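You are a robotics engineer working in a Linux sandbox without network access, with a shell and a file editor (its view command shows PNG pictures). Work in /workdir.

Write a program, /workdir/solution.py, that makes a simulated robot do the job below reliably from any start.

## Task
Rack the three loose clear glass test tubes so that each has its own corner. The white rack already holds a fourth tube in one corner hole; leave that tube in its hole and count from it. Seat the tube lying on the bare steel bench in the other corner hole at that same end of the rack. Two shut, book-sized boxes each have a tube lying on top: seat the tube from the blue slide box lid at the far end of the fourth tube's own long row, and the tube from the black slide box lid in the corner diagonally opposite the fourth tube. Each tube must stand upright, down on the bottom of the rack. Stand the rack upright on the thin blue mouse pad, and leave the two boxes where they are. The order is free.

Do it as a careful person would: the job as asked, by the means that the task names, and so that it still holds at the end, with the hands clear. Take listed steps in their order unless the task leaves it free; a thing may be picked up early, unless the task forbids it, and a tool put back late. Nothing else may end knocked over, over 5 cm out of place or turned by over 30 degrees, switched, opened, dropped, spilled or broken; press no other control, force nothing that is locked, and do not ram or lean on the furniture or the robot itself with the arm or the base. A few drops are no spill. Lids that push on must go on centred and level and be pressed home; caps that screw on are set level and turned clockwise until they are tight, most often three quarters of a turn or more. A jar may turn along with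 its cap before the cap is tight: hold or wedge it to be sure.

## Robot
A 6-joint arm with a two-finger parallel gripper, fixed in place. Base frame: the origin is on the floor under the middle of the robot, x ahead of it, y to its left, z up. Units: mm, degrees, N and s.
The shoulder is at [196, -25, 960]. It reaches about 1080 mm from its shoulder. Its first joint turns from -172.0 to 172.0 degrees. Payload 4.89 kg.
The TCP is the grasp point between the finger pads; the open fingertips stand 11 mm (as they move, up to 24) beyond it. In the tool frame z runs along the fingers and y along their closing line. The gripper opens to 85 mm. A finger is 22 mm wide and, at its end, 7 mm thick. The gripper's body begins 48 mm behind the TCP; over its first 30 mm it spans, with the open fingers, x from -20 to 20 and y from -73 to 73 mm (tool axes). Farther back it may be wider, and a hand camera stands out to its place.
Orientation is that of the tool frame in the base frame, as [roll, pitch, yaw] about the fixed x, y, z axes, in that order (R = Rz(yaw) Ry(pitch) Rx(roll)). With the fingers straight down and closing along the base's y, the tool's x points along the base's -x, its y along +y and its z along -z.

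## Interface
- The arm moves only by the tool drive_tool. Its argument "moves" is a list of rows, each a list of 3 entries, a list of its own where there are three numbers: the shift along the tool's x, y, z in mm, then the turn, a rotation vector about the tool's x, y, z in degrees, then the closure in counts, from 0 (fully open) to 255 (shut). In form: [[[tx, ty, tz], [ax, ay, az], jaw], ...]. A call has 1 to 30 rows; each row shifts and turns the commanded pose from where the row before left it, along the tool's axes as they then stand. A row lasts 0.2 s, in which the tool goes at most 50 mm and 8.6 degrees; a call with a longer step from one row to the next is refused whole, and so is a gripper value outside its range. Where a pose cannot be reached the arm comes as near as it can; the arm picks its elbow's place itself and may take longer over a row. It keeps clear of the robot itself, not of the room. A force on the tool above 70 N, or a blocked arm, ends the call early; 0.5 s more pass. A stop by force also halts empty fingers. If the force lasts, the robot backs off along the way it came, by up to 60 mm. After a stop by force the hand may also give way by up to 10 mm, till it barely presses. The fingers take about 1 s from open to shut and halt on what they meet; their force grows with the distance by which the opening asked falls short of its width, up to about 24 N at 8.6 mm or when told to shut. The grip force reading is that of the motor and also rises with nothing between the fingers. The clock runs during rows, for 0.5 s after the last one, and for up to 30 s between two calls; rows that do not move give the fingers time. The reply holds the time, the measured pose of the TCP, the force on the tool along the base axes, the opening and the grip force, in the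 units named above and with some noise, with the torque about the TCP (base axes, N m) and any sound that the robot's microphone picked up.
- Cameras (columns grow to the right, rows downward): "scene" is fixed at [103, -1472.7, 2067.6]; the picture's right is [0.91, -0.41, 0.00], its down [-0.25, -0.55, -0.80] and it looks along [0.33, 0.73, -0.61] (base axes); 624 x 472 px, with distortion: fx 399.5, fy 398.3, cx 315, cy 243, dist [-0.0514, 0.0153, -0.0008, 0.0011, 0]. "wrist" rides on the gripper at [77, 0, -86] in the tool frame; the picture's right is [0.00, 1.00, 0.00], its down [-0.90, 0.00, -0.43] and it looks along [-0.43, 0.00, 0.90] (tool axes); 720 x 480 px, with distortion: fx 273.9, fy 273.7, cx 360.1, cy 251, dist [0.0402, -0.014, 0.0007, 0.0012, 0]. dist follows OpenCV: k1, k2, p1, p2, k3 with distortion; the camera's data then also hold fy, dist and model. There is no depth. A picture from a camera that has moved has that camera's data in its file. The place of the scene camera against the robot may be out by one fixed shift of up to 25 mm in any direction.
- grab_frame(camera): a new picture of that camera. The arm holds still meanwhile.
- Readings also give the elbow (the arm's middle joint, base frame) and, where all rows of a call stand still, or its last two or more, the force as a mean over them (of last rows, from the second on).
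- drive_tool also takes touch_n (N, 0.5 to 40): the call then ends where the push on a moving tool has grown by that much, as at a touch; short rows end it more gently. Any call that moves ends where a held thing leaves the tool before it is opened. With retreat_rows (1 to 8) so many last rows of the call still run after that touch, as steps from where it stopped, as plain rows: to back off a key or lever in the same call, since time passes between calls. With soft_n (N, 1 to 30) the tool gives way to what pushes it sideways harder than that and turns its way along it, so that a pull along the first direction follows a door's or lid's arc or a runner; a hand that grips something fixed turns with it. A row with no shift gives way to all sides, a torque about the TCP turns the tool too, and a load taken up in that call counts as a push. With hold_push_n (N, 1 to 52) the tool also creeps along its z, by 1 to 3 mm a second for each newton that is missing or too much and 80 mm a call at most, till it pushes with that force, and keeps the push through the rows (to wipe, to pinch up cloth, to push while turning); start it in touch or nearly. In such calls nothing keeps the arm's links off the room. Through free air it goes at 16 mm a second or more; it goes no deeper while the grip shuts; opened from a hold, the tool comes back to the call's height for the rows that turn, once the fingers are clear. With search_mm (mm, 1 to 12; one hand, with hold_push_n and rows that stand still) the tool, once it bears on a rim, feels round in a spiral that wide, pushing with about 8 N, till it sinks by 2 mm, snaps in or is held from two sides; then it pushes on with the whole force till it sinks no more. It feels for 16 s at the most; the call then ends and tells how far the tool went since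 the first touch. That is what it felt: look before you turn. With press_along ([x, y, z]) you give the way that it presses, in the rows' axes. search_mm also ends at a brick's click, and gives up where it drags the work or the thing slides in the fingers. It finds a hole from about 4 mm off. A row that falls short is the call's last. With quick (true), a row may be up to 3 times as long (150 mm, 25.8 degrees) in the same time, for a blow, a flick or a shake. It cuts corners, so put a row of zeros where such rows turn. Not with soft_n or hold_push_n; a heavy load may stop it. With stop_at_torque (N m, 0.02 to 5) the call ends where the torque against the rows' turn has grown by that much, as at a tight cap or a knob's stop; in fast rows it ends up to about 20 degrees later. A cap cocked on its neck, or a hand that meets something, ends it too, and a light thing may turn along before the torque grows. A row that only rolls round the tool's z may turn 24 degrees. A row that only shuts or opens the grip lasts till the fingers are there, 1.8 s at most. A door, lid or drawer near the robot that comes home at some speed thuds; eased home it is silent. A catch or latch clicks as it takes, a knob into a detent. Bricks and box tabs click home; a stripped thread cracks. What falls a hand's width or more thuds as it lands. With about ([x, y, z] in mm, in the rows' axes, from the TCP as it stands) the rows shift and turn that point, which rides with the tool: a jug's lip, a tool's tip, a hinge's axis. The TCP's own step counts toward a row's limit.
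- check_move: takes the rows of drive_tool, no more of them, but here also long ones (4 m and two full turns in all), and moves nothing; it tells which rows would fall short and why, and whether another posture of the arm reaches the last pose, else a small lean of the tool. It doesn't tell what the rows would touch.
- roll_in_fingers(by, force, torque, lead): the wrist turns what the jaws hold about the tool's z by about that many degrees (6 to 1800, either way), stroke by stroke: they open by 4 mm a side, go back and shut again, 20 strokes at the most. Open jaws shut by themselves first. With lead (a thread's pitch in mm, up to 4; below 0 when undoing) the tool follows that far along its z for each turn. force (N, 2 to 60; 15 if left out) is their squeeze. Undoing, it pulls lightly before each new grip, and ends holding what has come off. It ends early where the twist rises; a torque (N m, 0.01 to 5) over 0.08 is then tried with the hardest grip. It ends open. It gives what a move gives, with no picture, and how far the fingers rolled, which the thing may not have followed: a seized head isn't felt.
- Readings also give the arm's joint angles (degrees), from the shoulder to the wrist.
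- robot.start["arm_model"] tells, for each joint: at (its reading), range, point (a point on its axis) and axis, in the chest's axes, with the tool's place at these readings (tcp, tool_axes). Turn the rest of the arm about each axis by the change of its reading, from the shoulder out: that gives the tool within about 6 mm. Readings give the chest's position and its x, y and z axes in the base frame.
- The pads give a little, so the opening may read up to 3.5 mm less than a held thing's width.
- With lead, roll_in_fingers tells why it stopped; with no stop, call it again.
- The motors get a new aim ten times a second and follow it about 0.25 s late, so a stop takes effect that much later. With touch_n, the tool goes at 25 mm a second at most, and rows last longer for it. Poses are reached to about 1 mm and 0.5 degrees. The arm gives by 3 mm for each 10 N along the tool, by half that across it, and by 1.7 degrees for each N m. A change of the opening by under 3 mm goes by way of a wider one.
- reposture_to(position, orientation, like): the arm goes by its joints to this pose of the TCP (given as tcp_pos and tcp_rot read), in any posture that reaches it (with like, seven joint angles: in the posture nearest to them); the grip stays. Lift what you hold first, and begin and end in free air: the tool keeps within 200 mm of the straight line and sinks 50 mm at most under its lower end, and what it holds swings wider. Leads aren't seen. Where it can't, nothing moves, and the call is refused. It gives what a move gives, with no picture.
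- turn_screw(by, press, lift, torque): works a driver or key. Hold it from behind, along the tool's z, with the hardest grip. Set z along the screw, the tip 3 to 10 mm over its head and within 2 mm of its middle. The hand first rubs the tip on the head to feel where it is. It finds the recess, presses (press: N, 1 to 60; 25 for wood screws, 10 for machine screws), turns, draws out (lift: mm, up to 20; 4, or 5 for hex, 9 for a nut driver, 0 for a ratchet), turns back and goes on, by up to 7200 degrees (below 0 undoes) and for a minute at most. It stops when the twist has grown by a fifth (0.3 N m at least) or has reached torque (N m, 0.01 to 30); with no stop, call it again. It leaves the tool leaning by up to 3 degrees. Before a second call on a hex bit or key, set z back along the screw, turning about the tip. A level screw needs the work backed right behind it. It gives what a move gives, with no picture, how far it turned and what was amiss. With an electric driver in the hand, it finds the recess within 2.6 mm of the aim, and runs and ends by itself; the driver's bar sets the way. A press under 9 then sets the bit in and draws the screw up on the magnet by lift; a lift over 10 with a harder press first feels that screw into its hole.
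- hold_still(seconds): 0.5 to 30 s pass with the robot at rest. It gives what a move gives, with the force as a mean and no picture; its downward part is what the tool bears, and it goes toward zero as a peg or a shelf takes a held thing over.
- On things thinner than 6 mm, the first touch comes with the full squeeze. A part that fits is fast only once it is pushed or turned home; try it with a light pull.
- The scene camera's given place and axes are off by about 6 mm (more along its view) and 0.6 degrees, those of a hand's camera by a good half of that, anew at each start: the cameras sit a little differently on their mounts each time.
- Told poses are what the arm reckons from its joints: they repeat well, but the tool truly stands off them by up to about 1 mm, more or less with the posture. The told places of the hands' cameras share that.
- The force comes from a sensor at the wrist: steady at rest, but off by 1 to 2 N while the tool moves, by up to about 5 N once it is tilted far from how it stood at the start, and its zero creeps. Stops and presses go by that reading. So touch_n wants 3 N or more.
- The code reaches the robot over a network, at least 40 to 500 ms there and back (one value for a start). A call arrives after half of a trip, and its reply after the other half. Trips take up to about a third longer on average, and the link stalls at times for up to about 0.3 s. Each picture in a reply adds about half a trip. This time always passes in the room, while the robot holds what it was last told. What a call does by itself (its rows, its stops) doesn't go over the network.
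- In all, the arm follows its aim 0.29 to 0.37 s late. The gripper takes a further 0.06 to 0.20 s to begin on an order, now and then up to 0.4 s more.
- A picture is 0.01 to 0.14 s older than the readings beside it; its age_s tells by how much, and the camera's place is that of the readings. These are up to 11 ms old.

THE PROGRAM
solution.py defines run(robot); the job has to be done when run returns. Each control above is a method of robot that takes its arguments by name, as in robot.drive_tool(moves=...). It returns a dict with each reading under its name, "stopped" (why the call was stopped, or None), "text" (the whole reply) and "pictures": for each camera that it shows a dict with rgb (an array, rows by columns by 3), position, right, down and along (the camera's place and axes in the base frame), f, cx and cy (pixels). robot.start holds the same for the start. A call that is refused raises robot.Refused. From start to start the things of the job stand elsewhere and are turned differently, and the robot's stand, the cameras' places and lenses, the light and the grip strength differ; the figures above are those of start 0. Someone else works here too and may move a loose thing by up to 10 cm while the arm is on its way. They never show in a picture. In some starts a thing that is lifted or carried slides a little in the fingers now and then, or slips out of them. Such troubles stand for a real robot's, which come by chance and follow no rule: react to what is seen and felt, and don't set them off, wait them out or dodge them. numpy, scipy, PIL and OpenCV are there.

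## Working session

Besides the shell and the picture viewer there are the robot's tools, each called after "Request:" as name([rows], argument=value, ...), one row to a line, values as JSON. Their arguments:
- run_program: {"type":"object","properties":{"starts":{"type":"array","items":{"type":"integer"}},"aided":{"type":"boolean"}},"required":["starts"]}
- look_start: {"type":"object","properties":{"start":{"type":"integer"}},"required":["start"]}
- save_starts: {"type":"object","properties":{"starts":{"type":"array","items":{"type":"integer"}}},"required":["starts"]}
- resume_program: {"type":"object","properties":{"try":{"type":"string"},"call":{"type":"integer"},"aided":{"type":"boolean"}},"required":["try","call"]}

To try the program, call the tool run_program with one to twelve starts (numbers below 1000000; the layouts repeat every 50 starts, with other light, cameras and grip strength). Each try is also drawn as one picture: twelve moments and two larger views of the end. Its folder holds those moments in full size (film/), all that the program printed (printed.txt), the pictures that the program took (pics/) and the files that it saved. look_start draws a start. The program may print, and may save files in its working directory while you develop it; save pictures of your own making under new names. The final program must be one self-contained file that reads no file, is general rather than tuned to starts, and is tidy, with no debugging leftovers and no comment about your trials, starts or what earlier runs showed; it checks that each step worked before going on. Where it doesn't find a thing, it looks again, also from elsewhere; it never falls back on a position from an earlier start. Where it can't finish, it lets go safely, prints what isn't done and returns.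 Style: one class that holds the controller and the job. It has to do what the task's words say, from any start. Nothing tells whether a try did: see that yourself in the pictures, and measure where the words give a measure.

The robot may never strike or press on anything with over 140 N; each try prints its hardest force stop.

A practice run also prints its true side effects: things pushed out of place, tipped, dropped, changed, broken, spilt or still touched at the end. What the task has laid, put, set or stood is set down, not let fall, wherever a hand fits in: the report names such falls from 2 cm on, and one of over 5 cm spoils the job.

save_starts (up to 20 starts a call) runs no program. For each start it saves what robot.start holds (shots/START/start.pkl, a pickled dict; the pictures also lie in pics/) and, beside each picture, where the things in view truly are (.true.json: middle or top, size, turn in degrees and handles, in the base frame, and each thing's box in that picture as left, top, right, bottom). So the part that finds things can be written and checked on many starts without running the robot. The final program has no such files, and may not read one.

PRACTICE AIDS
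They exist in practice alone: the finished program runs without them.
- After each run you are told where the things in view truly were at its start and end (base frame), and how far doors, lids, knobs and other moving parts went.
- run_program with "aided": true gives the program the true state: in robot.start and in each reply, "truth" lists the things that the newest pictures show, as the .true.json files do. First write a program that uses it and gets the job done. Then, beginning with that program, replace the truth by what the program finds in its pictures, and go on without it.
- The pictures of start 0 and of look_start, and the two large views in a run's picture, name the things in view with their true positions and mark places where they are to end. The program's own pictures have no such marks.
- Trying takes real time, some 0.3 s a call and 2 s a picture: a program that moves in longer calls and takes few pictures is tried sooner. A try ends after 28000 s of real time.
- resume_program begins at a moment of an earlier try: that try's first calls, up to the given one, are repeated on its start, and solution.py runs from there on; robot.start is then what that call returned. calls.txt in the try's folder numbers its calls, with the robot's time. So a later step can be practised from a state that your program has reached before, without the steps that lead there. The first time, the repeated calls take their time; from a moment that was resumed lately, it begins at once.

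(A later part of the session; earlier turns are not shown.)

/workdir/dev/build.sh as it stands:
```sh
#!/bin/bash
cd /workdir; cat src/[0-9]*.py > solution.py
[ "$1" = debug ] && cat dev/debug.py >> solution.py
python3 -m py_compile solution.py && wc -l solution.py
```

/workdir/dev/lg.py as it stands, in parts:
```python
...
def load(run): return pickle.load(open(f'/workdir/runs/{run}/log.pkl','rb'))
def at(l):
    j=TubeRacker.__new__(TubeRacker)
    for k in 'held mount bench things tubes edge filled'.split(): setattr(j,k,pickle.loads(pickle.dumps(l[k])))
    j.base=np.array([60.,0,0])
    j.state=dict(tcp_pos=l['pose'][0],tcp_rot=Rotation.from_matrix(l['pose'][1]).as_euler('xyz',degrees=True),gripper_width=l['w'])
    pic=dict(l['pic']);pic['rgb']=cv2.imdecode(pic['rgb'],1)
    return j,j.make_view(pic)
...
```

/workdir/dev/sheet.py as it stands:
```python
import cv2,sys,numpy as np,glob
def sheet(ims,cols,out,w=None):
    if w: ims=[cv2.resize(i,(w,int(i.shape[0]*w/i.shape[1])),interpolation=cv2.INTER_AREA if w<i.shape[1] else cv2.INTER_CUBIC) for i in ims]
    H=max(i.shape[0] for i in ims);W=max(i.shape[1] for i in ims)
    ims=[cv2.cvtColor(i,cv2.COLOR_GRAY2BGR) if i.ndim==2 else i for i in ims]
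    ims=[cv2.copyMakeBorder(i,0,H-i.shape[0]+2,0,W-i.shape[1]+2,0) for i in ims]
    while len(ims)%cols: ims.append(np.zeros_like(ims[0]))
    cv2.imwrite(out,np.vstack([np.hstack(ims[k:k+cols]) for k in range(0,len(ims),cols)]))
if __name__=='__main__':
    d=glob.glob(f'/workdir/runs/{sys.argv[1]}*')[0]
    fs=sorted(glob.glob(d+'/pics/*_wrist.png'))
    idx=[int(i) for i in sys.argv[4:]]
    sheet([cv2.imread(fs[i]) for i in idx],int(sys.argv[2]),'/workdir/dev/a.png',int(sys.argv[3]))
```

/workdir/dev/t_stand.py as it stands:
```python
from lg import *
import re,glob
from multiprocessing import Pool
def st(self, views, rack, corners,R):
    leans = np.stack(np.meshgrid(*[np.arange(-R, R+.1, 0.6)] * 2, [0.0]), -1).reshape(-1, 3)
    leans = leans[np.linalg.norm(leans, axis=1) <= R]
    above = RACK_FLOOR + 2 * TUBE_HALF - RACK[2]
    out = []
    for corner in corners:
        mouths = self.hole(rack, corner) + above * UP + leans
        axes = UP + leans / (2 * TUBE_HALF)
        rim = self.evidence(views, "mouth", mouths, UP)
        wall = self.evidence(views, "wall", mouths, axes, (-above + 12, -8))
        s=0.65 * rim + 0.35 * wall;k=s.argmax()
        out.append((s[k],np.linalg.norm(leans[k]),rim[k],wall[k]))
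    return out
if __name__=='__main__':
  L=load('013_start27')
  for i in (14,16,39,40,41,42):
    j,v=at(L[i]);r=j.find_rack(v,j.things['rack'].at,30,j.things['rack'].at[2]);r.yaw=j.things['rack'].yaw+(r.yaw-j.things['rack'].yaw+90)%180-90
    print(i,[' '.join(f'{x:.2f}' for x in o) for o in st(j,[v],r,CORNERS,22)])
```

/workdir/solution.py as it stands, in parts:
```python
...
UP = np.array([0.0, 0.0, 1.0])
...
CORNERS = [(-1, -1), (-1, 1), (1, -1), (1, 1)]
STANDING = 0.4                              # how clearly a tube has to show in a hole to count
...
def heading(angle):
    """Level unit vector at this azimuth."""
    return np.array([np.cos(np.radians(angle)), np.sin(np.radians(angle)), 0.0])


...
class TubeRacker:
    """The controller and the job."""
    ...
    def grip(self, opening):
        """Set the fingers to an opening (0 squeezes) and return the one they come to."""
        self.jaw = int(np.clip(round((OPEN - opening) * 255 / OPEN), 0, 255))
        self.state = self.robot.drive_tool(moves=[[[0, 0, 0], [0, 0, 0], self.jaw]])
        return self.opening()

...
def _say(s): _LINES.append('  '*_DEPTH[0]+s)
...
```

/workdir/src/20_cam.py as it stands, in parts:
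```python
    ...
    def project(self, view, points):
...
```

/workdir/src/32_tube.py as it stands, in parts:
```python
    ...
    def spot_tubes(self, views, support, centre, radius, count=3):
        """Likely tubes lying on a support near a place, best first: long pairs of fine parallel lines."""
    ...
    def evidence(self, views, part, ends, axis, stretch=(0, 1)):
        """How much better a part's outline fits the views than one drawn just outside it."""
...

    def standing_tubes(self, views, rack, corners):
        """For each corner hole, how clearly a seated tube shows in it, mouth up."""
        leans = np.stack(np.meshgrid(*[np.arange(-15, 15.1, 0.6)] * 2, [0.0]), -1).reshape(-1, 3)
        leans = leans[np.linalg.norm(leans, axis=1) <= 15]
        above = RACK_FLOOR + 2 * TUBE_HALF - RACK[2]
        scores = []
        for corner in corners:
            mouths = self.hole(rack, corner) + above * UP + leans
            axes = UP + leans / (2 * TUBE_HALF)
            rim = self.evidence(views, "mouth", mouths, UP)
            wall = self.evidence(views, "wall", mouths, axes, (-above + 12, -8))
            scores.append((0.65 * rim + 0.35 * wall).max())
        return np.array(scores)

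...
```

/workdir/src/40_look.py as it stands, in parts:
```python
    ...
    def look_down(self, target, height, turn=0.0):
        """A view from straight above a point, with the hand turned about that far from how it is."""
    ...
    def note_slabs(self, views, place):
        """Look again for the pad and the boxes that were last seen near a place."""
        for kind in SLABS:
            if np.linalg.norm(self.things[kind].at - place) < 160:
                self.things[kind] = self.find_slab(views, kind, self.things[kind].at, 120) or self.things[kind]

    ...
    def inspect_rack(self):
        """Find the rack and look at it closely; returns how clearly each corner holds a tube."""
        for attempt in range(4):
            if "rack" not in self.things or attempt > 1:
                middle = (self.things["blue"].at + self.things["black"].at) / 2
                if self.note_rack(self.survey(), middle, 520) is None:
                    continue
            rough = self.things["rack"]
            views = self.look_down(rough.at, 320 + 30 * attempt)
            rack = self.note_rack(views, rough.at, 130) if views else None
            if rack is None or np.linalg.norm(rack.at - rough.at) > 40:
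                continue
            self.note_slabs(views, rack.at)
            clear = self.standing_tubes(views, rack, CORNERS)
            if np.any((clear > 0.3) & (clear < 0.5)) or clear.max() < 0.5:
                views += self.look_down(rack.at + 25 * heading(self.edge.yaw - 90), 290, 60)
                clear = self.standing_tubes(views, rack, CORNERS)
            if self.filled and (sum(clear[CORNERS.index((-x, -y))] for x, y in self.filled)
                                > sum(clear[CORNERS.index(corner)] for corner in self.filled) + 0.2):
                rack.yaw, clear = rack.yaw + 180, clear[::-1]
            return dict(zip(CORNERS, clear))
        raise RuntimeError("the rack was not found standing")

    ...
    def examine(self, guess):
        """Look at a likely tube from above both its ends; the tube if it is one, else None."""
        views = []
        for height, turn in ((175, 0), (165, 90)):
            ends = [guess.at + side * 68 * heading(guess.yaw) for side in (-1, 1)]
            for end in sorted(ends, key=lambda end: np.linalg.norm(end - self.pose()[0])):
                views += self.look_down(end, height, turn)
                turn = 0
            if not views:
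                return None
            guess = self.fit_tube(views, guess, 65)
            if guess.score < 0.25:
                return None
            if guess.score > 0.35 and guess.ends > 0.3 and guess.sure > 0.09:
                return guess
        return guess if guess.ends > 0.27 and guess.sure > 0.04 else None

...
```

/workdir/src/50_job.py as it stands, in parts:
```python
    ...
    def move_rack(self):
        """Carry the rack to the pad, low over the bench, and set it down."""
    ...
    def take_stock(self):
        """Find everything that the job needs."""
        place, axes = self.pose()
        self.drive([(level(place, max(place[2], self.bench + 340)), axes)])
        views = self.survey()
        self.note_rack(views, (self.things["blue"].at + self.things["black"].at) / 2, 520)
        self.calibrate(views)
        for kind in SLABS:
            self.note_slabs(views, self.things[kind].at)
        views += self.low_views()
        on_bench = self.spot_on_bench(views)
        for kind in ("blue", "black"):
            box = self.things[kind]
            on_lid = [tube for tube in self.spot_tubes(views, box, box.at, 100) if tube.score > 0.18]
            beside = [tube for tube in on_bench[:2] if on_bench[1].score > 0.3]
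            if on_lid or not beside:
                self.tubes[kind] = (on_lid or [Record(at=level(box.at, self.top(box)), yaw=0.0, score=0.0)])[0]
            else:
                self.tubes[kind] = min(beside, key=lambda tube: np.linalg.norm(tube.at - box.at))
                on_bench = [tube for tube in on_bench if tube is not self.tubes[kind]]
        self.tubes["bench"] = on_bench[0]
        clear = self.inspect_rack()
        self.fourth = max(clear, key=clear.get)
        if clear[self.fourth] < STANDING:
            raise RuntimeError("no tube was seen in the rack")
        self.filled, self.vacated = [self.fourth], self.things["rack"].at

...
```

```bash
cd /workdir/dev; python3 - <<'E'
import pickle,glob,numpy as np,collections
R={}
for d in sorted(glob.glob('/workdir/runs/01[23]_start*')):
    L=pickle.load(open(d+'/log.pkl','rb'));seen=collections.defaultdict(list)
    for i,l in enumerate(L):
        for t in l['truth'] or []:
            if 'centre' not in t or t['name'] in('rack top','test tube','test tube rack'): continue
            c=np.array(t['centre']);k=seen[t['name']]
            if not any(np.linalg.norm(c-o)<3 for o in k): k.append(c)
    for n,k in seen.items():
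        R.setdefault(n,[]).append(len(k))
        for a in range(len(k)):
            for b in range(a):
                if np.linalg.norm(k[a]-k[b])<70: print(d[-8:],n,k[a],k[b])
for n,v in R.items(): print(n,v)
E
grep -l "score=0.36 ends" ../runs/*/trace.txt; grep -h -B3 "< examine.*score=0.36 ends" ../runs/*/trace.txt | cut -c1-220
```

```text
tube stand [1, 1, 1, 1, 1, 1, 1, 1, 1, 1, 1, 1, 1, 1, 1, 1, 1, 1]
mouse pad [1, 1, 1, 1, 1, 1, 1, 1, 1, 1, 1, 1, 1, 1, 1, 1, 1, 1]
monitor brighter button [1, 1, 1, 1, 1, 1, 1, 1, 1, 1, 1, 1, 1, 1, 1, 1, 1]
monitor dimmer button [1, 1, 1, 1, 1, 1, 1, 1, 1, 1, 1, 1, 1, 1, 1, 1, 1]
monitor auto adjust button [1, 1, 1, 1, 1, 1, 1, 1, 1, 1, 1, 1, 1, 1, 1, 1, 1, 1]
slide box lid [2, 2, 2, 2, 2, 2, 2, 2, 2, 2, 2, 2, 2, 2, 2, 2, 2, 2]
monitor power button [1, 1, 1, 1, 1, 1, 1, 1, 1, 1, 1, 1, 1, 1, 1, 1, 1, 1]
slide box [2, 2, 2, 2, 2, 2, 2, 2, 2, 2, 2, 2, 2, 2, 2, 2, 2, 2]
sample cup [3, 3, 3, 3, 3, 3, 3, 3, 3, 3, 3, 3, 3, 3, 3, 3, 3, 3]
bottle cap [2, 2, 2, 3, 4, 2, 3, 3, 3, 4, 3, 3, 4, 2, 3, 2, 4, 3]
sample bottle [2, 1, 1, 2, 2, 2, 1, 1, 2, 2, 2, 1, 2, 1, 1, 1, 1, 1]
small beaker [2, 2, 2, 2, 2, 2, 2, 2, 2, 2, 2, 2, 2, 2, 2, 2, 2, 2]
monitor screen [1, 1, 1, 1, 1, 1, 1, 1, 1, 1, 1, 1, 1, 1, 1, 1, 1, 1]
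monitor [1, 1, 1, 1, 1, 1, 1, 1, 1, 1, 1, 1, 1, 1, 1, 1, 1, 1]
monitor menu button [1, 1, 1, 1, 1, 1, 1, 1, 1, 1, 1, 1, 1, 1, 1, 1, 1, 1]
video cord [1, 1, 1, 1, 1, 1, 1, 1, 1, 1, 1, 1, 1]
monitor mains cord [1, 1, 1, 1, 1, 1, 1, 1, 1, 1, 1]
dial [1, 1, 1, 1, 1, 1, 1, 1, 1, 1, 1, 1, 1, 1, 1, 1, 1]
lab timer [1, 1, 1, 1, 1, 1, 1, 1, 1, 1, 1, 1, 1, 1, 1]
foam sponge [1, 1, 1, 1, 1, 1, 1, 1]
pure water bottle [1]
lift clamp knob [1, 1, 1, 1, 1, 1, 1, 1, 1, 1]
porcelain dish [1]
sample lift [1, 1, 1]
../runs/009_start3/trace.txt
  > find_tube(bench) t=195.5
    > examine({at=[ 539.8 -383.7  858.1] yaw=58.00 score=0.61}) t=195.5
      fit_tube((view21,view22),{at=[ 539.8 -383.7  858.1] yaw=58.00 score=0.61},65) -> {at=[ 542.4 -377.6  858.1] yaw=-121.72 score=0.36 ends=0.46 sure=0.25}
    < examine {at=[ 542.4 -377.6  858.1] yaw=-121.72 score=0.36 ends=0.46 sure=0.25}
```

```bash
cd /workdir; python3 - <<'E'
def sub(f,a,b):
    s=open(f).read();assert s.count(a)==1,(f,a,s.count(a));open(f,'w').write(s.replace(a,b))
sub('src/32_tube.py','def standing_tubes(self, views, rack, corners):','def standing_tubes(self, view, rack):')
sub('src/32_tube.py','for corner in corners:','for corner in CORNERS:')
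sub('src/32_tube.py','rim = self.evidence(views, "mouth", mouths, UP)','rim = self.evidence([view], "mouth", mouths, UP)')
sub('src/32_tube.py','wall = self.evidence(views, "wall", mouths, axes,','wall = self.evidence([view], "wall", mouths, axes,')
sub('src/40_look.py','''            clear = self.standing_tubes(views, rack, CORNERS)
            if np.any((clear > 0.3) & (clear < 0.5)) or clear.max() < 0.5:
                views += self.look_down(rack.at + 25 * heading(self.edge.yaw - 90), 290, 60)
                clear = self.standing_tubes(views, rack, CORNERS)
''','''            clear = self.standing_tubes(views[0], rack)
            for turn in (60, -120):
                if np.any((clear > 0.32) & (clear < 0.46)) or np.sum(clear > STANDING) < max(len(self.filled), 1):
                    for view in self.look_down(rack.at + 25 * heading(self.edge.yaw - 90), 290, turn):
                        clear = np.maximum(clear, self.standing_tubes(view, rack))
''')
sub('src/40_look.py','return guess if guess.ends > 0.27 and guess.sure > 0.04 else None','return guess if guess.score > 0.3 and guess.ends > 0.3 and guess.sure > 0.04 else None')
sub('src/50_job.py','''            on_lid = [tube for tube in self.spot_tubes(views, box, box.at, 100) if tube.score > 0.18]
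''','''            on_lid = [tube for tube in self.spot_tubes(views, box, box.at, 100) if tube.score > 0.26]
            if not on_lid:
                close = self.look_down(box.at, 280)
                self.note_slabs(close, box.at)
                box = self.things[kind]
                on_lid = [tube for tube in self.spot_tubes(close, box, box.at, 110) if tube.score > 0.2]
''')
sub('src/40_look.py','''            if np.linalg.norm(self.things[kind].at - place) < 160:''','''            if views and np.linalg.norm(self.things[kind].at - place) < 160:''')
E
cat > dev/faults.py <<'E'

_ts=TubeRacker.take_stock
def _ts2(self):
    _ts(self);e=self.edge;a=heading(e.yaw)
    self.things['rack'].at=self.things['rack'].at+70*a+30*e.inward;self.things['rack'].yaw+=20
    self.tubes['bench'].at=self.tubes['bench'].at-60*a+50*e.inward;self.tubes['bench'].yaw+=25
    self.things['black'].at=self.things['black'].at+70*a;self.tubes['black'].at=self.tubes['black'].at+70*a
    _say('FAULT beliefs')
TubeRacker.take_stock=_ts2
_pick=TubeRacker.pick;_N=dict(blue=0,black=0,bench=0)
def _pick2(self,name,tube,pose):
    r=_pick(self,name,tube,pose)
    if r:
        _N[name]+=1
        if name=='blue' and _N[name]==1:
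            _say('FAULT drop');self.grip(30);self.grip(0);return False
    return r
TubeRacker.pick=_pick2
_rt=TubeRacker.rack_tube
def _rt2(self,name,corner):
    if name=='black':
        _say('FAULT rack off pad');p=self.things['pad'];old=p.at
        p.at=old-85*heading(self.edge.yaw)-15*self.edge.inward;self.move_rack();p.at=old;self.inspect_rack()
    return _rt(self,name,corner)
TubeRacker.rack_tube=_rt2
E
dev/build.sh debug; cat dev/faults.py >> solution.py
```

```text
1395 solution.py
```

Request:
run_program(starts=[13,19,24,27], aided=true)

```text
start 13: the program ran to its end; ended at 795 s after 319 calls; force stops 0; side effects: none; picture: runs/014_start13/film.png
truly, at the start (base frame, mm): test tube middle [639.0, -377.0, 858.0], turned -151.0 degrees; rack top [379.0, -708.0, 854.0], turned 56.0 degrees; tube stand middle [1433.0, 130.0, 1210.0], turned -160.0 degrees; test tube middle [883.0, -222.0, 893.0], turned 174.0 degrees; test tube middle [264.0, -803.0, 893.0], turned 66.0 degrees; rack top [463.0, -583.0, 854.0], turned 56.0 degrees; test tube rack middle [434.0, -655.0, 887.0], turned 56.0 degrees; mouse pad middle [734.0, -512.0, 851.0], turned -130.0 degrees; test tube middle [408.0, -732.0, 929.0], turned -56.0 degrees
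truly, at the end (base frame, mm): test tube middle [662.0, -546.0, 932.0], turned -23.0 degrees; rack top [659.0, -546.0, 857.0], turned 50.0 degrees; tube stand middle [1433.0, 130.0, 1210.0], turned -160.0 degrees; test tube middle [778.0, -453.0, 932.0], turned -148.0 degrees; rack top [781.0, -452.0, 857.0], turned 50.0 degrees; test tube middle [756.0, -428.0, 932.0], turned 21.0 degrees; rack top [757.0, -432.0, 857.0], turned 50.0 degrees; test tube rack middle [720.0, -499.0, 890.0], turned 50.0 degrees; mouse pad middle [734.0, -512.0, 851.0], turned -130.0 degrees; test tube middle [688.0, -569.0, 930.0], turned -21.0 degrees
truly, parts that move: monitor power button slides from 0 (shut) to 1 (open) mm: -0 at the start, -0 to -0 on the way, -0 at the end; monitor brighter button slides from 0 (shut) to 1 (open) mm: -0 at the start, -0 to -0 on the way, -0 at the end; monitor dimmer button slides from 0 (shut) to 1 (open) mm: -0 at the start, -0 to -0 on the way, -0 at the end; monitor menu button slides from 0 (shut) to 1 (open) mm: -0 at the start, -0 to -0 on the way, -0 at the end; monitor auto adjust button slides from 0 (shut) to 1 (open) mm: -0 at the start, -0 to -0 on the way, -0 at the end; monitor screen turns from -5 (shut) to 21 (open) degrees: 9 at the start, 9 to 9 on the way, 9 at the end; dial turns from 0 (shut) to 355 (open) degrees: 0 at the start, 0 to 0 on the way, 0 at the end
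Not done: the fourth tube is not in its corner

start 19: the program ran to its end; ended at 689 s after 285 calls; force stops 0; side effects: none; picture: runs/014_start19/film.png
truly, at the start (base frame, mm): test tube middle [567.0, -305.0, 858.0], turned 42.0 degrees; rack top [465.0, -643.0, 854.0], turned 171.0 degrees; tube stand middle [1561.0, 140.0, 1210.0], turned -135.0 degrees; test tube middle [818.0, -252.0, 893.0], turned 119.0 degrees; rack top [320.0, -588.0, 854.0], turned 171.0 degrees; test tube middle [240.0, -764.0, 892.0], turned 63.0 degrees; rack top [316.0, -620.0, 854.0], turned 171.0 degrees; test tube rack middle [393.0, -616.0, 887.0], turned 171.0 degrees; mouse pad middle [740.0, -431.0, 851.0], turned 141.0 degrees; test tube middle [474.0, -607.0, 929.0], turned 59.0 degrees; slide box lid middle [269.0, -764.0, 881.0], turned -45.0 degrees; slide box middle [269.0, -764.0, 864.0], turned -45.0 degrees
truly, at the end (base frame, mm): test tube middle [658.0, -465.0, 931.0], turned 136.0 degrees; rack top [663.0, -467.0, 857.0], turned 51.0 degrees; tube stand middle [1561.0, 140.0, 1210.0], turned -135.0 degrees; test tube middle [778.0, -370.0, 932.0], turned 161.0 degrees; rack top [783.0, -369.0, 857.0], turned 51.0 degrees; test tube middle [751.0, -348.0, 932.0], turned -176.0 degrees; rack top [758.0, -349.0, 857.0], turned 51.0 degrees; test tube rack middle [723.0, -418.0, 890.0], turned 51.0 degrees; mouse pad middle [740.0, -431.0, 851.0], turned 141.0 degrees; test tube middle [690.0, -493.0, 932.0], turned -60.0 degrees
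truly, parts that move: monitor screen turns from -5 (shut) to 21 (open) degrees: 9 at the start, 9 to 9 on the way, 9 at the end; monitor brighter button slides from 0 (shut) to 1 (open) mm: -0 at the start, -0 to -0 on the way, -0 at the end; monitor dimmer button slides from 0 (shut) to 1 (open) mm: -0 at the start, -0 to -0 on the way, -0 at the end; monitor power button slides from 0 (shut) to 1 (open) mm: -0 at the start, -0 to -0 on the way, -0 at the end; monitor menu button slides from 0 (shut) to 1 (open) mm: -0 at the start, -0 to -0 on the way, -0 at the end; monitor auto adjust button slides from 0 (shut) to 1 (open) mm: -0 at the start, -0 to -0 on the way, -0 at the end; dial turns from 0 (shut) to 355 (open) degrees: 0 at the start, 0 to 0 on the way, 0 at the end
Done: the rack is on the pad, a tube in each corner.

start 24: the program ran to its end; ended at 553 s after 283 calls; force stops 0; side effects: none; picture: runs/014_start24/film.png
truly, at the start (base frame, mm): test tube middle [490.0, -332.0, 858.0], turned -157.0 degrees; rack top [436.0, -606.0, 854.0], turned 171.0 degrees; tube stand middle [1281.0, 253.0, 1210.0], turned -118.0 degrees; test tube middle [796.0, -179.0, 893.0], turned 106.0 degrees; rack top [292.0, -551.0, 854.0], turned 171.0 degrees; test tube middle [178.0, -737.0, 893.0], turned -109.0 degrees; rack top [287.0, -582.0, 854.0], turned 171.0 degrees; test tube rack middle [364.0, -578.0, 887.0], turned 171.0 degrees; mouse pad middle [709.0, -571.0, 851.0], turned 133.0 degrees; slide box lid middle [198.0, -764.0, 881.0], turned -45.0 degrees; slide box middle [198.0, -764.0, 864.0], turned -45.0 degrees; test tube middle [445.0, -570.0, 929.0], turned 59.0 degrees
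truly, at the end (base frame, mm): test tube middle [631.0, -596.0, 932.0], turned 14.0 degrees; rack top [627.0, -597.0, 857.0], turned 44.0 degrees; tube stand middle [1281.0, 253.0, 1210.0], turned -118.0 degrees; test tube middle [764.0, -517.0, 931.0], turned -36.0 degrees; rack top [759.0, -516.0, 857.0], turned 44.0 degrees; test tube middle [736.0, -496.0, 932.0], turned -70.0 degrees; rack top [737.0, -493.0, 857.0], turned 44.0 degrees; test tube rack middle [693.0, -556.0, 890.0], turned 44.0 degrees; mouse pad middle [709.0, -571.0, 851.0], turned 133.0 degrees; test tube middle [651.0, -626.0, 932.0], turned -69.0 degrees; sample cup middle [552.0, -665.0, 868.0], turned -138.0 degrees; monitor power button middle [789.0, -611.0, 965.0], slid to -0.0 (shut 0.0, open 1.0); bottle cap middle [644.0, -742.0, 957.0], turned -143.0 degrees
truly, parts that move: monitor screen turns from -5 (shut) to 21 (open) degrees: 9 at the start, 9 to 9 on the way, 9 at the end; monitor brighter button slides from 0 (shut) to 1 (open) mm: -0 at the start, -0 to -0 on the way, -0 at the end; monitor dimmer button slides from 0 (shut) to 1 (open) mm: -0 at the start, -0 to -0 on the way, -0 at the end; monitor auto adjust button slides from 0 (shut) to 1 (open) mm: -0 at the start, -0 to -0 on the way, -0 at the end; monitor power button slides from 0 (shut) to 1 (open) mm: -0 at the start, -0 to -0 on the way, -0 at the end; monitor menu button slides from 0 (shut) to 1 (open) mm: -0 at the start, -0 to -0 on the way, -0 at the end; lift clamp knob turns from 0 (shut) to 90 (open) degrees: 0 at the start, 0 to 0 on the way, 0 at the end; sample lift slides from 0 (shut) to 35 (open) mm: -0 at the start, -0 to -0 on the way, -0 at the end
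Done: the rack is on the pad, a tube in each corner.

start 27: the program ran to its end; ended at 585 s after 296 calls; force stops 0; side effects: none; picture: runs/014_start27/film.png
truly, at the start (base frame, mm): test tube middle [605.0, -348.0, 858.0], turned 61.0 degrees; rack top [455.0, -723.0, 854.0], turned 102.0 degrees; tube stand middle [1551.0, 29.0, 1210.0], turned -152.0 degrees; test tube middle [901.0, -247.0, 893.0], turned -172.0 degrees; rack top [456.0, -569.0, 854.0], turned 102.0 degrees; test tube middle [260.0, -807.0, 893.0], turned 58.0 degrees; rack top [424.0, -576.0, 854.0], turned 102.0 degrees; test tube rack middle [456.0, -646.0, 887.0], turned 102.0 degrees; mouse pad middle [734.0, -512.0, 851.0], turned -130.0 degrees; test tube middle [492.0, -719.0, 929.0], turned -10.0 degrees
truly, at the end (base frame, mm): test tube middle [653.0, -545.0, 931.0], turned 174.0 degrees; rack top [659.0, -547.0, 857.0], turned 50.0 degrees; tube stand middle [1551.0, 29.0, 1210.0], turned -152.0 degrees; test tube middle [779.0, -449.0, 932.0], turned 156.0 degrees; rack top [781.0, -453.0, 857.0], turned 50.0 degrees; test tube middle [760.0, -431.0, 932.0], turned -13.0 degrees; rack top [756.0, -432.0, 857.0], turned 50.0 degrees; test tube rack middle [720.0, -500.0, 890.0], turned 50.0 degrees; mouse pad middle [734.0, -512.0, 851.0], turned -130.0 degrees; test tube middle [685.0, -573.0, 932.0], turned -62.0 degrees
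truly, parts that move: monitor power button slides from 0 (shut) to 1 (open) mm: -0 at the start, -0 to -0 on the way, -0 at the end; monitor menu button slides from 0 (shut) to 1 (open) mm: -0 at the start, -0 to -0 on the way, -0 at the end; monitor screen turns from -5 (shut) to 21 (open) degrees: 9 at the start, 9 to 9 on the way, 9 at the end; monitor auto adjust button slides from 0 (shut) to 1 (open) mm: -0 at the start, -0 to -0 on the way, -0 at the end; monitor dimmer button slides from 0 (shut) to 1 (open) mm: -0 at the start, -0 to -0 on the way, -0 at the end; monitor brighter button slides from 0 (shut) to 1 (open) mm: -0 at the start, -0 to -0 on the way, -0 at the end; lift clamp knob turns from 0 (shut) to 90 (open) degrees: 0 at the start, 0 to 0 on the way, 0 at the end; sample lift slides from 0 (shut) to 35 (open) mm: -0 at the start, -0 to -0 on the way, -0 at the end
Done: the rack is on the pad, a tube in each corner.
```

```bash
cd /workdir/dev; grep -A34 "FAULT rack off" ../runs/014_start13/trace.txt | cut -c1-170; python3 - <<'E'
from lg import *
L=load('014_start13');prev=None
for i,l in enumerate(L):
    r=[t for t in l['truth'] or [] if t['name']=='test tube rack']
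    ts=[t for t in l['truth'] or [] if t['name']=='test tube' and 925<t['centre'][2]<935]
    if r and ts:
        t=min(ts,key=lambda t:t['centre'][1]);s=(t['centre'],t['tilt'],t['foot_top_z'],r[0]['centre'],r[0]['tilt'])
        if s!=prev: print(i,s);prev=s
ims=[]
for l in L[-2:]:
    j,v=at(l);c=j.project(v,j.things['rack'].at+100*UP).astype(int)
    ims.append(v.rgb.astype(np.uint8)[max(c[1]-180,0):c[1]+180,c[0]-180:c[0]+180,::-1])
sheet(ims,2,'/tmp/a.png',700)
E
```

```text
FAULT rack off pad
> move_rack() t=592.2
< move_rack None
> inspect_rack() t=592.2
  note_rack((view50),[ 720.3 -499.8  852.2],130) -> {at=[ 719.9 -499.9  852.2] yaw=408.93 score=0.90}
  standing_tubes(view50,{at=[ 719.9 -499.9  852.2] yaw=408.93 score=0.90}) -> [0.23 0.62 0.58 0.17]
  standing_tubes(view51,{at=[ 719.9 -499.9  852.2] yaw=408.93 score=0.90}) -> [0.21 0.65 0.59 0.21]
  standing_tubes(view52,{at=[ 719.9 -499.9  852.2] yaw=408.93 score=0.90}) -> [0.23 0.61 0.61 0.18]
< inspect_rack {(-1, -1):0.23,(-1, 1):0.65,(1, -1):0.61,(1, 1):0.21}
> rack_tube(black,(1,1)) t=608.3
  grip(85.00) 84.80 p=[662.5, -449.0, 1038.7] F=[-0.9, -1.8, -1.3] w=84.8
  > find_tube(black) t=610.9
    > examine({at=[ 212.4 -858.3  891.2] yaw=66.00 score=0.41}) t=610.9
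      fit_tube((view53,view54),{at=[ 212.4 -858.3  891.2] yaw=66.00 score=0.41},65) -> {at=[ 228.3 -832.3  891.2] yaw=64.76 score=0.08 ends=0.11 sure=0.01}
    < examine None
    > examine({at=[ 259.6 -813.6  891.2] yaw=66.00 score=0.71}) t=628.3
      fit_tube((view56,view57),{at=[ 259.6 -813.6  891.2] yaw=66.00 score=0.71},65) -> {at=[ 264.9 -802.6  891.2] yaw=65.88 score=0.64 ends=0.51 sure=0.21}
    < examine {at=[ 264.9 -802.6  891.2] yaw=65.88 score=0.64 ends=0.51 sure=0.21}
  < find_tube {at=[ 264.9 -802.6  891.2] yaw=65.88 score=0.64 ends=0.51 sure=0.21}
  racking_grasp(black,{at=[ 264.9 -802.6  891.2] yaw=65.88 score=0.64 ends=0.51 sure=0.21}) -> ([ 283.4 -761.3  911.1],R(az-114 t15))
  > pick(black,{at=[ 264.9 -802.6  891.2] yaw=65.88 score=0.64 ends=0.51 sure=0.21},([ 283.4 -761.3  911.1],R(az-114 t15))) t=639.9
    grip(34.00) 33.60 p=[247.0, -717.4, 963.4] F=[0.1, -1.3, -0.7] w=33.6
    fit_tube((view58),{at=[ 264.9 -802.6  891.2] yaw=65.88 score=0.64 ends=0.51 sure=0.21},12) -> {at=[ 264.6 -801.6  891.2] yaw=66.28 score=0.67 ends=0.59 sure=0.25}
    feel([ -0.  -0. -37.],4.00) False p=[283.7, -761.5, 918.4] F=[-1.0, -0.4, -0.1] w=33.6
    feel([-0.   -0.   -7.34]) False p=[283.5, -761.5, 911.4] F=[-0.2, -0.5, -0.3] w=33.6
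    grip(0) 16.00 p=[283.4, -761.6, 911.6] F=[-1.1, -0.8, -1.1] w=16.0
  < pick True
  > seat((1,1)) t=676.5
    view59 call276 held err(tool) [ 0.56  0.01 -1.49] tilt 40 yaw -41.0 want 39.8
    note_rack((view59),[ 719.9 -499.9  852.2],130) -> {at=[ 719.9 -499.   852.2] yaw=409.57 score=0.82}
    sight_rack() -> True
    feel([ -0.  -0. -33.],3.00) False p=[704.9, -486.1, 1054.4] F=[-2.7, -1.5, -1.2] w=15.7
    STOP stopped in row 16: touch call281 w=15.7 
    feel([ -0.  -0. -26.],0.70) True p=[704.7, -486.1, 1046.1] F=[-2.5, -2.1, 0.0] w=15.7
    view60 call284 held err(tool) [-1.66 -0.7  -0.65] tilt 93 yaw 146.0 want 89.7
0 ([408.0, -732.0, 929.0], 91, [853.0, 1004.0], [434.0, -655.0, 887.0], 0)
14 ([409.0, -730.0, 928.0], 87, [852.0, 1003.0], [434.0, -656.0, 887.0], 0)
19 ([688.0, -569.0, 930.0], 86, [855.0, 1006.0], [720.0, -499.0, 890.0], 0)
53 ([662.0, -546.0, 932.0], 85, [856.0, 1007.0], [720.0, -499.0, 890.0], 0)
59 ([688.0, -569.0, 930.0], 86, [855.0, 1006.0], [720.0, -499.0, 890.0], 0)
```

View /tmp/a.png

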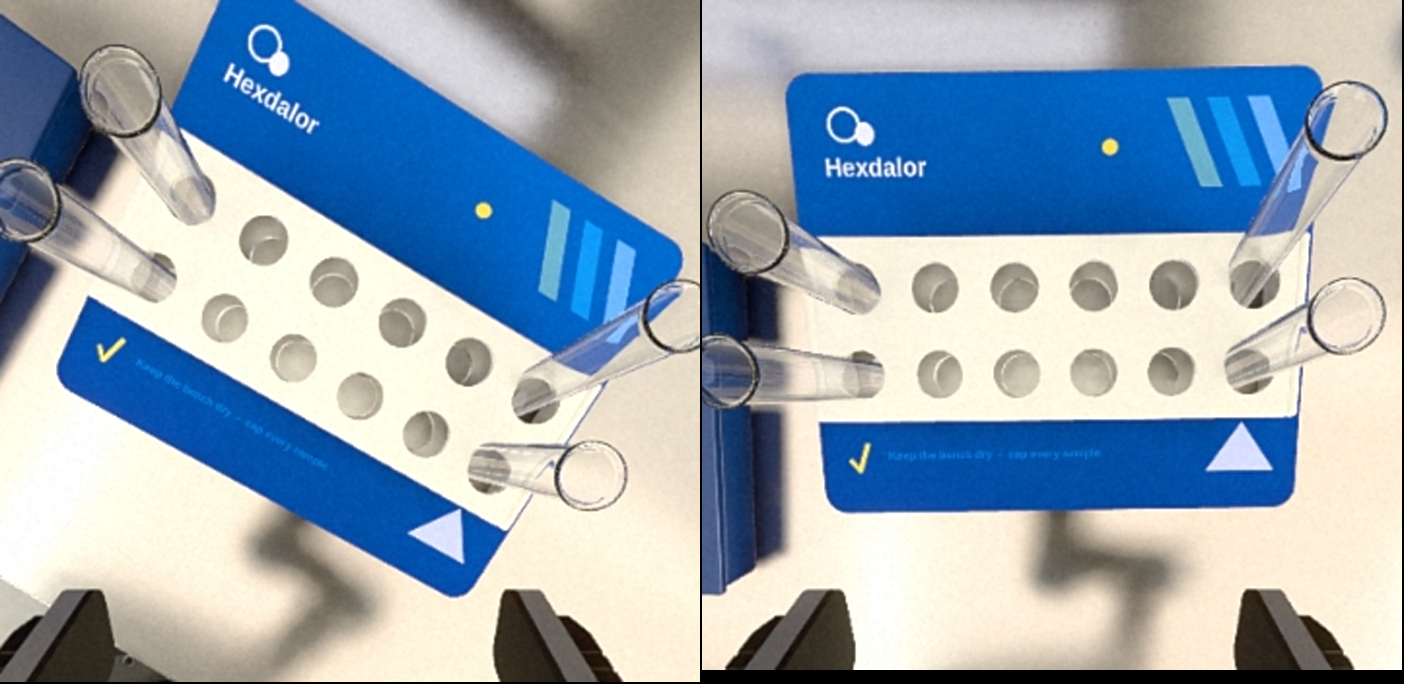

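```bash
cd /workdir/dev; python3 - <<'E'
from t_stand import *
L=load('014_start13')
for i in (50,51,52):
    j,v=at(L[i]);r=j.things['rack']
    for R in (17,19,22): print(i,R,[' '.join(f'{x:.2f}' for x in o) for o in st(j,[v],r,CORNERS,R)])
E
for s in 19 24 27; do grep -A32 "FAULT rack off" ../runs/014_start$s/trace.txt | grep -E "feel|grip|carry|move_rack|STOP" | cut -c1-130; echo; done; grep -A12 "FAULT beliefs" ../runs/014_start13/trace.txt | cut -c1-170
```

```text
50 17 ['0.31 16.68 0.31 0.30', '0.61 11.07 0.62 0.59', '0.58 2.34 0.54 0.66', '0.19 16.96 0.11 0.33']
50 19 ['0.38 18.54 0.35 0.45', '0.62 11.93 0.62 0.61', '0.59 2.56 0.59 0.58', '0.23 17.37 0.12 0.42']
50 22 ['0.59 21.57 0.64 0.49', '0.62 11.93 0.62 0.61', '0.59 2.56 0.59 0.58', '0.26 19.53 0.15 0.48']
51 17 ['0.31 16.92 0.21 0.49', '0.66 11.65 0.72 0.56', '0.63 2.13 0.70 0.49', '0.18 12.78 0.31 -0.05']
51 19 ['0.34 17.46 0.23 0.54', '0.67 11.51 0.72 0.57', '0.60 2.56 0.64 0.51', '0.21 12.74 0.34 -0.04']
51 22 ['0.54 21.98 0.66 0.33', '0.67 11.51 0.72 0.57', '0.60 2.56 0.64 0.51', '0.22 20.51 0.15 0.36']
52 17 ['0.33 16.92 0.23 0.51', '0.64 11.50 0.65 0.61', '0.59 2.13 0.65 0.49', '0.21 15.99 0.17 0.28']
52 19 ['0.34 17.18 0.23 0.53', '0.64 11.51 0.66 0.61', '0.58 2.04 0.64 0.45', '0.21 16.69 0.16 0.32']
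52 22 ['0.55 21.98 0.65 0.36', '0.64 11.51 0.66 0.61', '0.58 2.04 0.64 0.45', '0.28 20.10 0.20 0.44']
> move_rack() t=532.7
< move_rack None
  grip(85.00) 84.70 p=[691.2, -460.3, 1069.8] F=[-0.1, 1.2, 0.3] w=84.7
    grip(34.00) 34.80 p=[228.0, -684.8, 963.5] F=[-0.7, 0.6, 0.2] w=34.8
    feel([ -0.  -0. -37.],4.00) False p=[261.2, -723.4, 919.5] F=[0.1, 0.5, -0.2] w=34.3
    feel([-0.   -0.   -7.83]) False p=[262.1, -722.5, 912.0] F=[0.5, -0.5, -0.2] w=34.3
    grip(0) 16.10 p=[262.2, -723.9, 912.2] F=[0.2, -0.4, 0.6] w=16.1
    feel([ -0.  -0. -33.],3.00) False p=[706.4, -404.9, 1055.0] F=[-2.8, 2.0, -1.6] w=16.1
    STOP stopped in row 13: touch call259 w=16.1 
    feel([ -0.  -0. -26.],0.70) True p=[706.6, -404.4, 1048.7] F=[-3.0, 2.2, -0.3] w=16.1

> move_rack() t=424.6
< move_rack None
  grip(85.00) 85.30 p=[625.1, -523.0, 1040.1] F=[-0.7, -0.2, 0.2] w=85.3
    grip(34.00) 34.70 p=[150.5, -659.6, 963.7] F=[-0.2, 0.4, -0.2] w=34.7
    feel([ -0.  -0. -37.],4.00) False p=[163.4, -780.4, 919.1] F=[-1.2, 0.2, 0.2] w=34.7
    feel([-0.   -0.   -7.31]) False p=[163.8, -780.0, 911.8] F=[-1.1, 0.3, 0.0] w=34.7
    grip(0) 16.00 p=[163.5, -780.2, 912.1] F=[-0.6, 0.0, 0.6] w=16.0
    feel([ -0.  -0. -33.],3.00) False p=[677.7, -540.8, 1054.6] F=[-1.5, -0.2, -1.1] w=16.0
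    STOP stopped in row 14: touch call254 w=16.0 
    feel([ -0.  -0. -26.],0.70) True p=[677.4, -540.5, 1048.8] F=[-1.3, -0.6, -0.1] w=16.0

> move_rack() t=445.5
< move_rack None
  grip(85.00) 85.10 p=[668.5, -522.9, 1040.5] F=[0.6, -1.3, 1.3] w=85.1
    grip(34.00) 34.50 p=[249.3, -723.4, 964.6] F=[-0.6, -1.1, -0.9] w=34.5
    feel([ -0.  -0. -37.],4.00) False p=[284.5, -766.7, 919.9] F=[0.5, -1.5, 0.6] w=34.5
    feel([-0.   -0.   -7.61]) False p=[284.4, -766.3, 912.0] F=[0.3, -0.6, 0.4] w=34.5
    grip(0) 16.10 p=[284.2, -767.3, 913.1] F=[0.4, -1.7, 0.3] w=16.1
    feel([ -0.  -0. -33.],3.00) False p=[702.7, -487.0, 1055.8] F=[-0.8, -2.8, -2.5] w=16.1
    STOP stopped in row 13: touch call265 w=16.1 
    feel([ -0.  -0. -26.],0.70) True p=[702.6, -486.7, 1049.7] F=[-0.4, -3.4, -0.8] w=16.1

FAULT beliefs
> rack_tube(bench,(-1,1)) t=135.0
  > move_rack() t=135.0
    grip(85.00) 85.10 p=[482.6, -647.8, 1066.7] F=[0.1, -0.5, 1.0] w=85.1
    note_rack((view14),[ 405.9 -725.6  849.2],130) -> {at=[ 417.3 -681.4  849.2] yaw=56.25 score=0.74}
  < move_rack None
  > inspect_rack() t=144.5
    note_rack((view15),[ 417.3 -681.4  849.2],130) -> {at=[ 433.9 -656.4  849.2] yaw=56.08 score=0.93}
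    standing_tubes(view15,{at=[ 433.9 -656.4  849.2] yaw=56.08 score=0.93}) -> [0.37 0.4  0.14 0.09]
    standing_tubes(view16,{at=[ 433.9 -656.4  849.2] yaw=56.08 score=0.93}) -> [0.3  0.24 0.12 0.13]
    standing_tubes(view17,{at=[ 433.9 -656.4  849.2] yaw=56.08 score=0.93}) -> [0.3  0.26 0.14 0.14]
  < inspect_rack {(-1, -1):0.37,(-1, 1):0.40,(1, -1):0.14,(1, 1):0.14}
  > move_rack() t=169.0
```

```bash
cd /workdir/dev; python3 - <<'E'
from lg import *
L=load('014_start13')
ims=[]
for i in (15,52):
    j,v=at(L[i]);r=j.things['rack']
    im=cv2.resize(v.rgb.astype(np.uint8)[...,::-1],None,fx=3,fy=3,interpolation=cv2.INTER_CUBIC)
    for t in L[i]['truth']:
        if t['name']=='test tube' and t['centre'][2]>920:
            print(t)
            ax=np.cos(np.radians(t['tilt']))*heading(t['yaw'])+np.sin(np.radians(t['tilt']))*UP
            for s in (-75,0,75):
                ring=np.array([np.array(t['centre'])+s*ax+8.3*heading(a) for a in range(0,360,20)])
                for p in j.project(v,ring): cv2.circle(im,tuple(np.int32((p+.5)*3)),2,(0,0,255) if s>0 else (0,200,0) if s==0 else (255,0,0),-1)
    c=(j.project(v,r.at+100*UP)*3).astype(int)
    ims.append(im[max(c[1]-480,0):c[1]+480,c[0]-540:c[0]+540])
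sheet(ims,2,'/tmp/a.png',800)
E
```

```text
{'name': 'test tube', 'centre': [409.0, -730.0, 928.0], 'size': [150.0, 17.0, 17.0], 'yaw': -21.0, 'tilt': 87, 'foot_top_z': [852.0, 1003.0]}
{'name': 'test tube', 'centre': [662.0, -546.0, 932.0], 'size': [150.0, 17.0, 17.0], 'yaw': -23.0, 'tilt': 85, 'foot_top_z': [856.0, 1007.0]}
{'name': 'test tube', 'centre': [781.0, -451.0, 932.0], 'size': [150.0, 17.0, 17.0], 'yaw': 156.0, 'tilt': 89, 'foot_top_z': [857.0, 1007.0]}
{'name': 'test tube', 'centre': [688.0, -569.0, 930.0], 'size': [150.0, 17.0, 17.0], 'yaw': -21.0, 'tilt': 86, 'foot_top_z': [855.0, 1006.0]}
```

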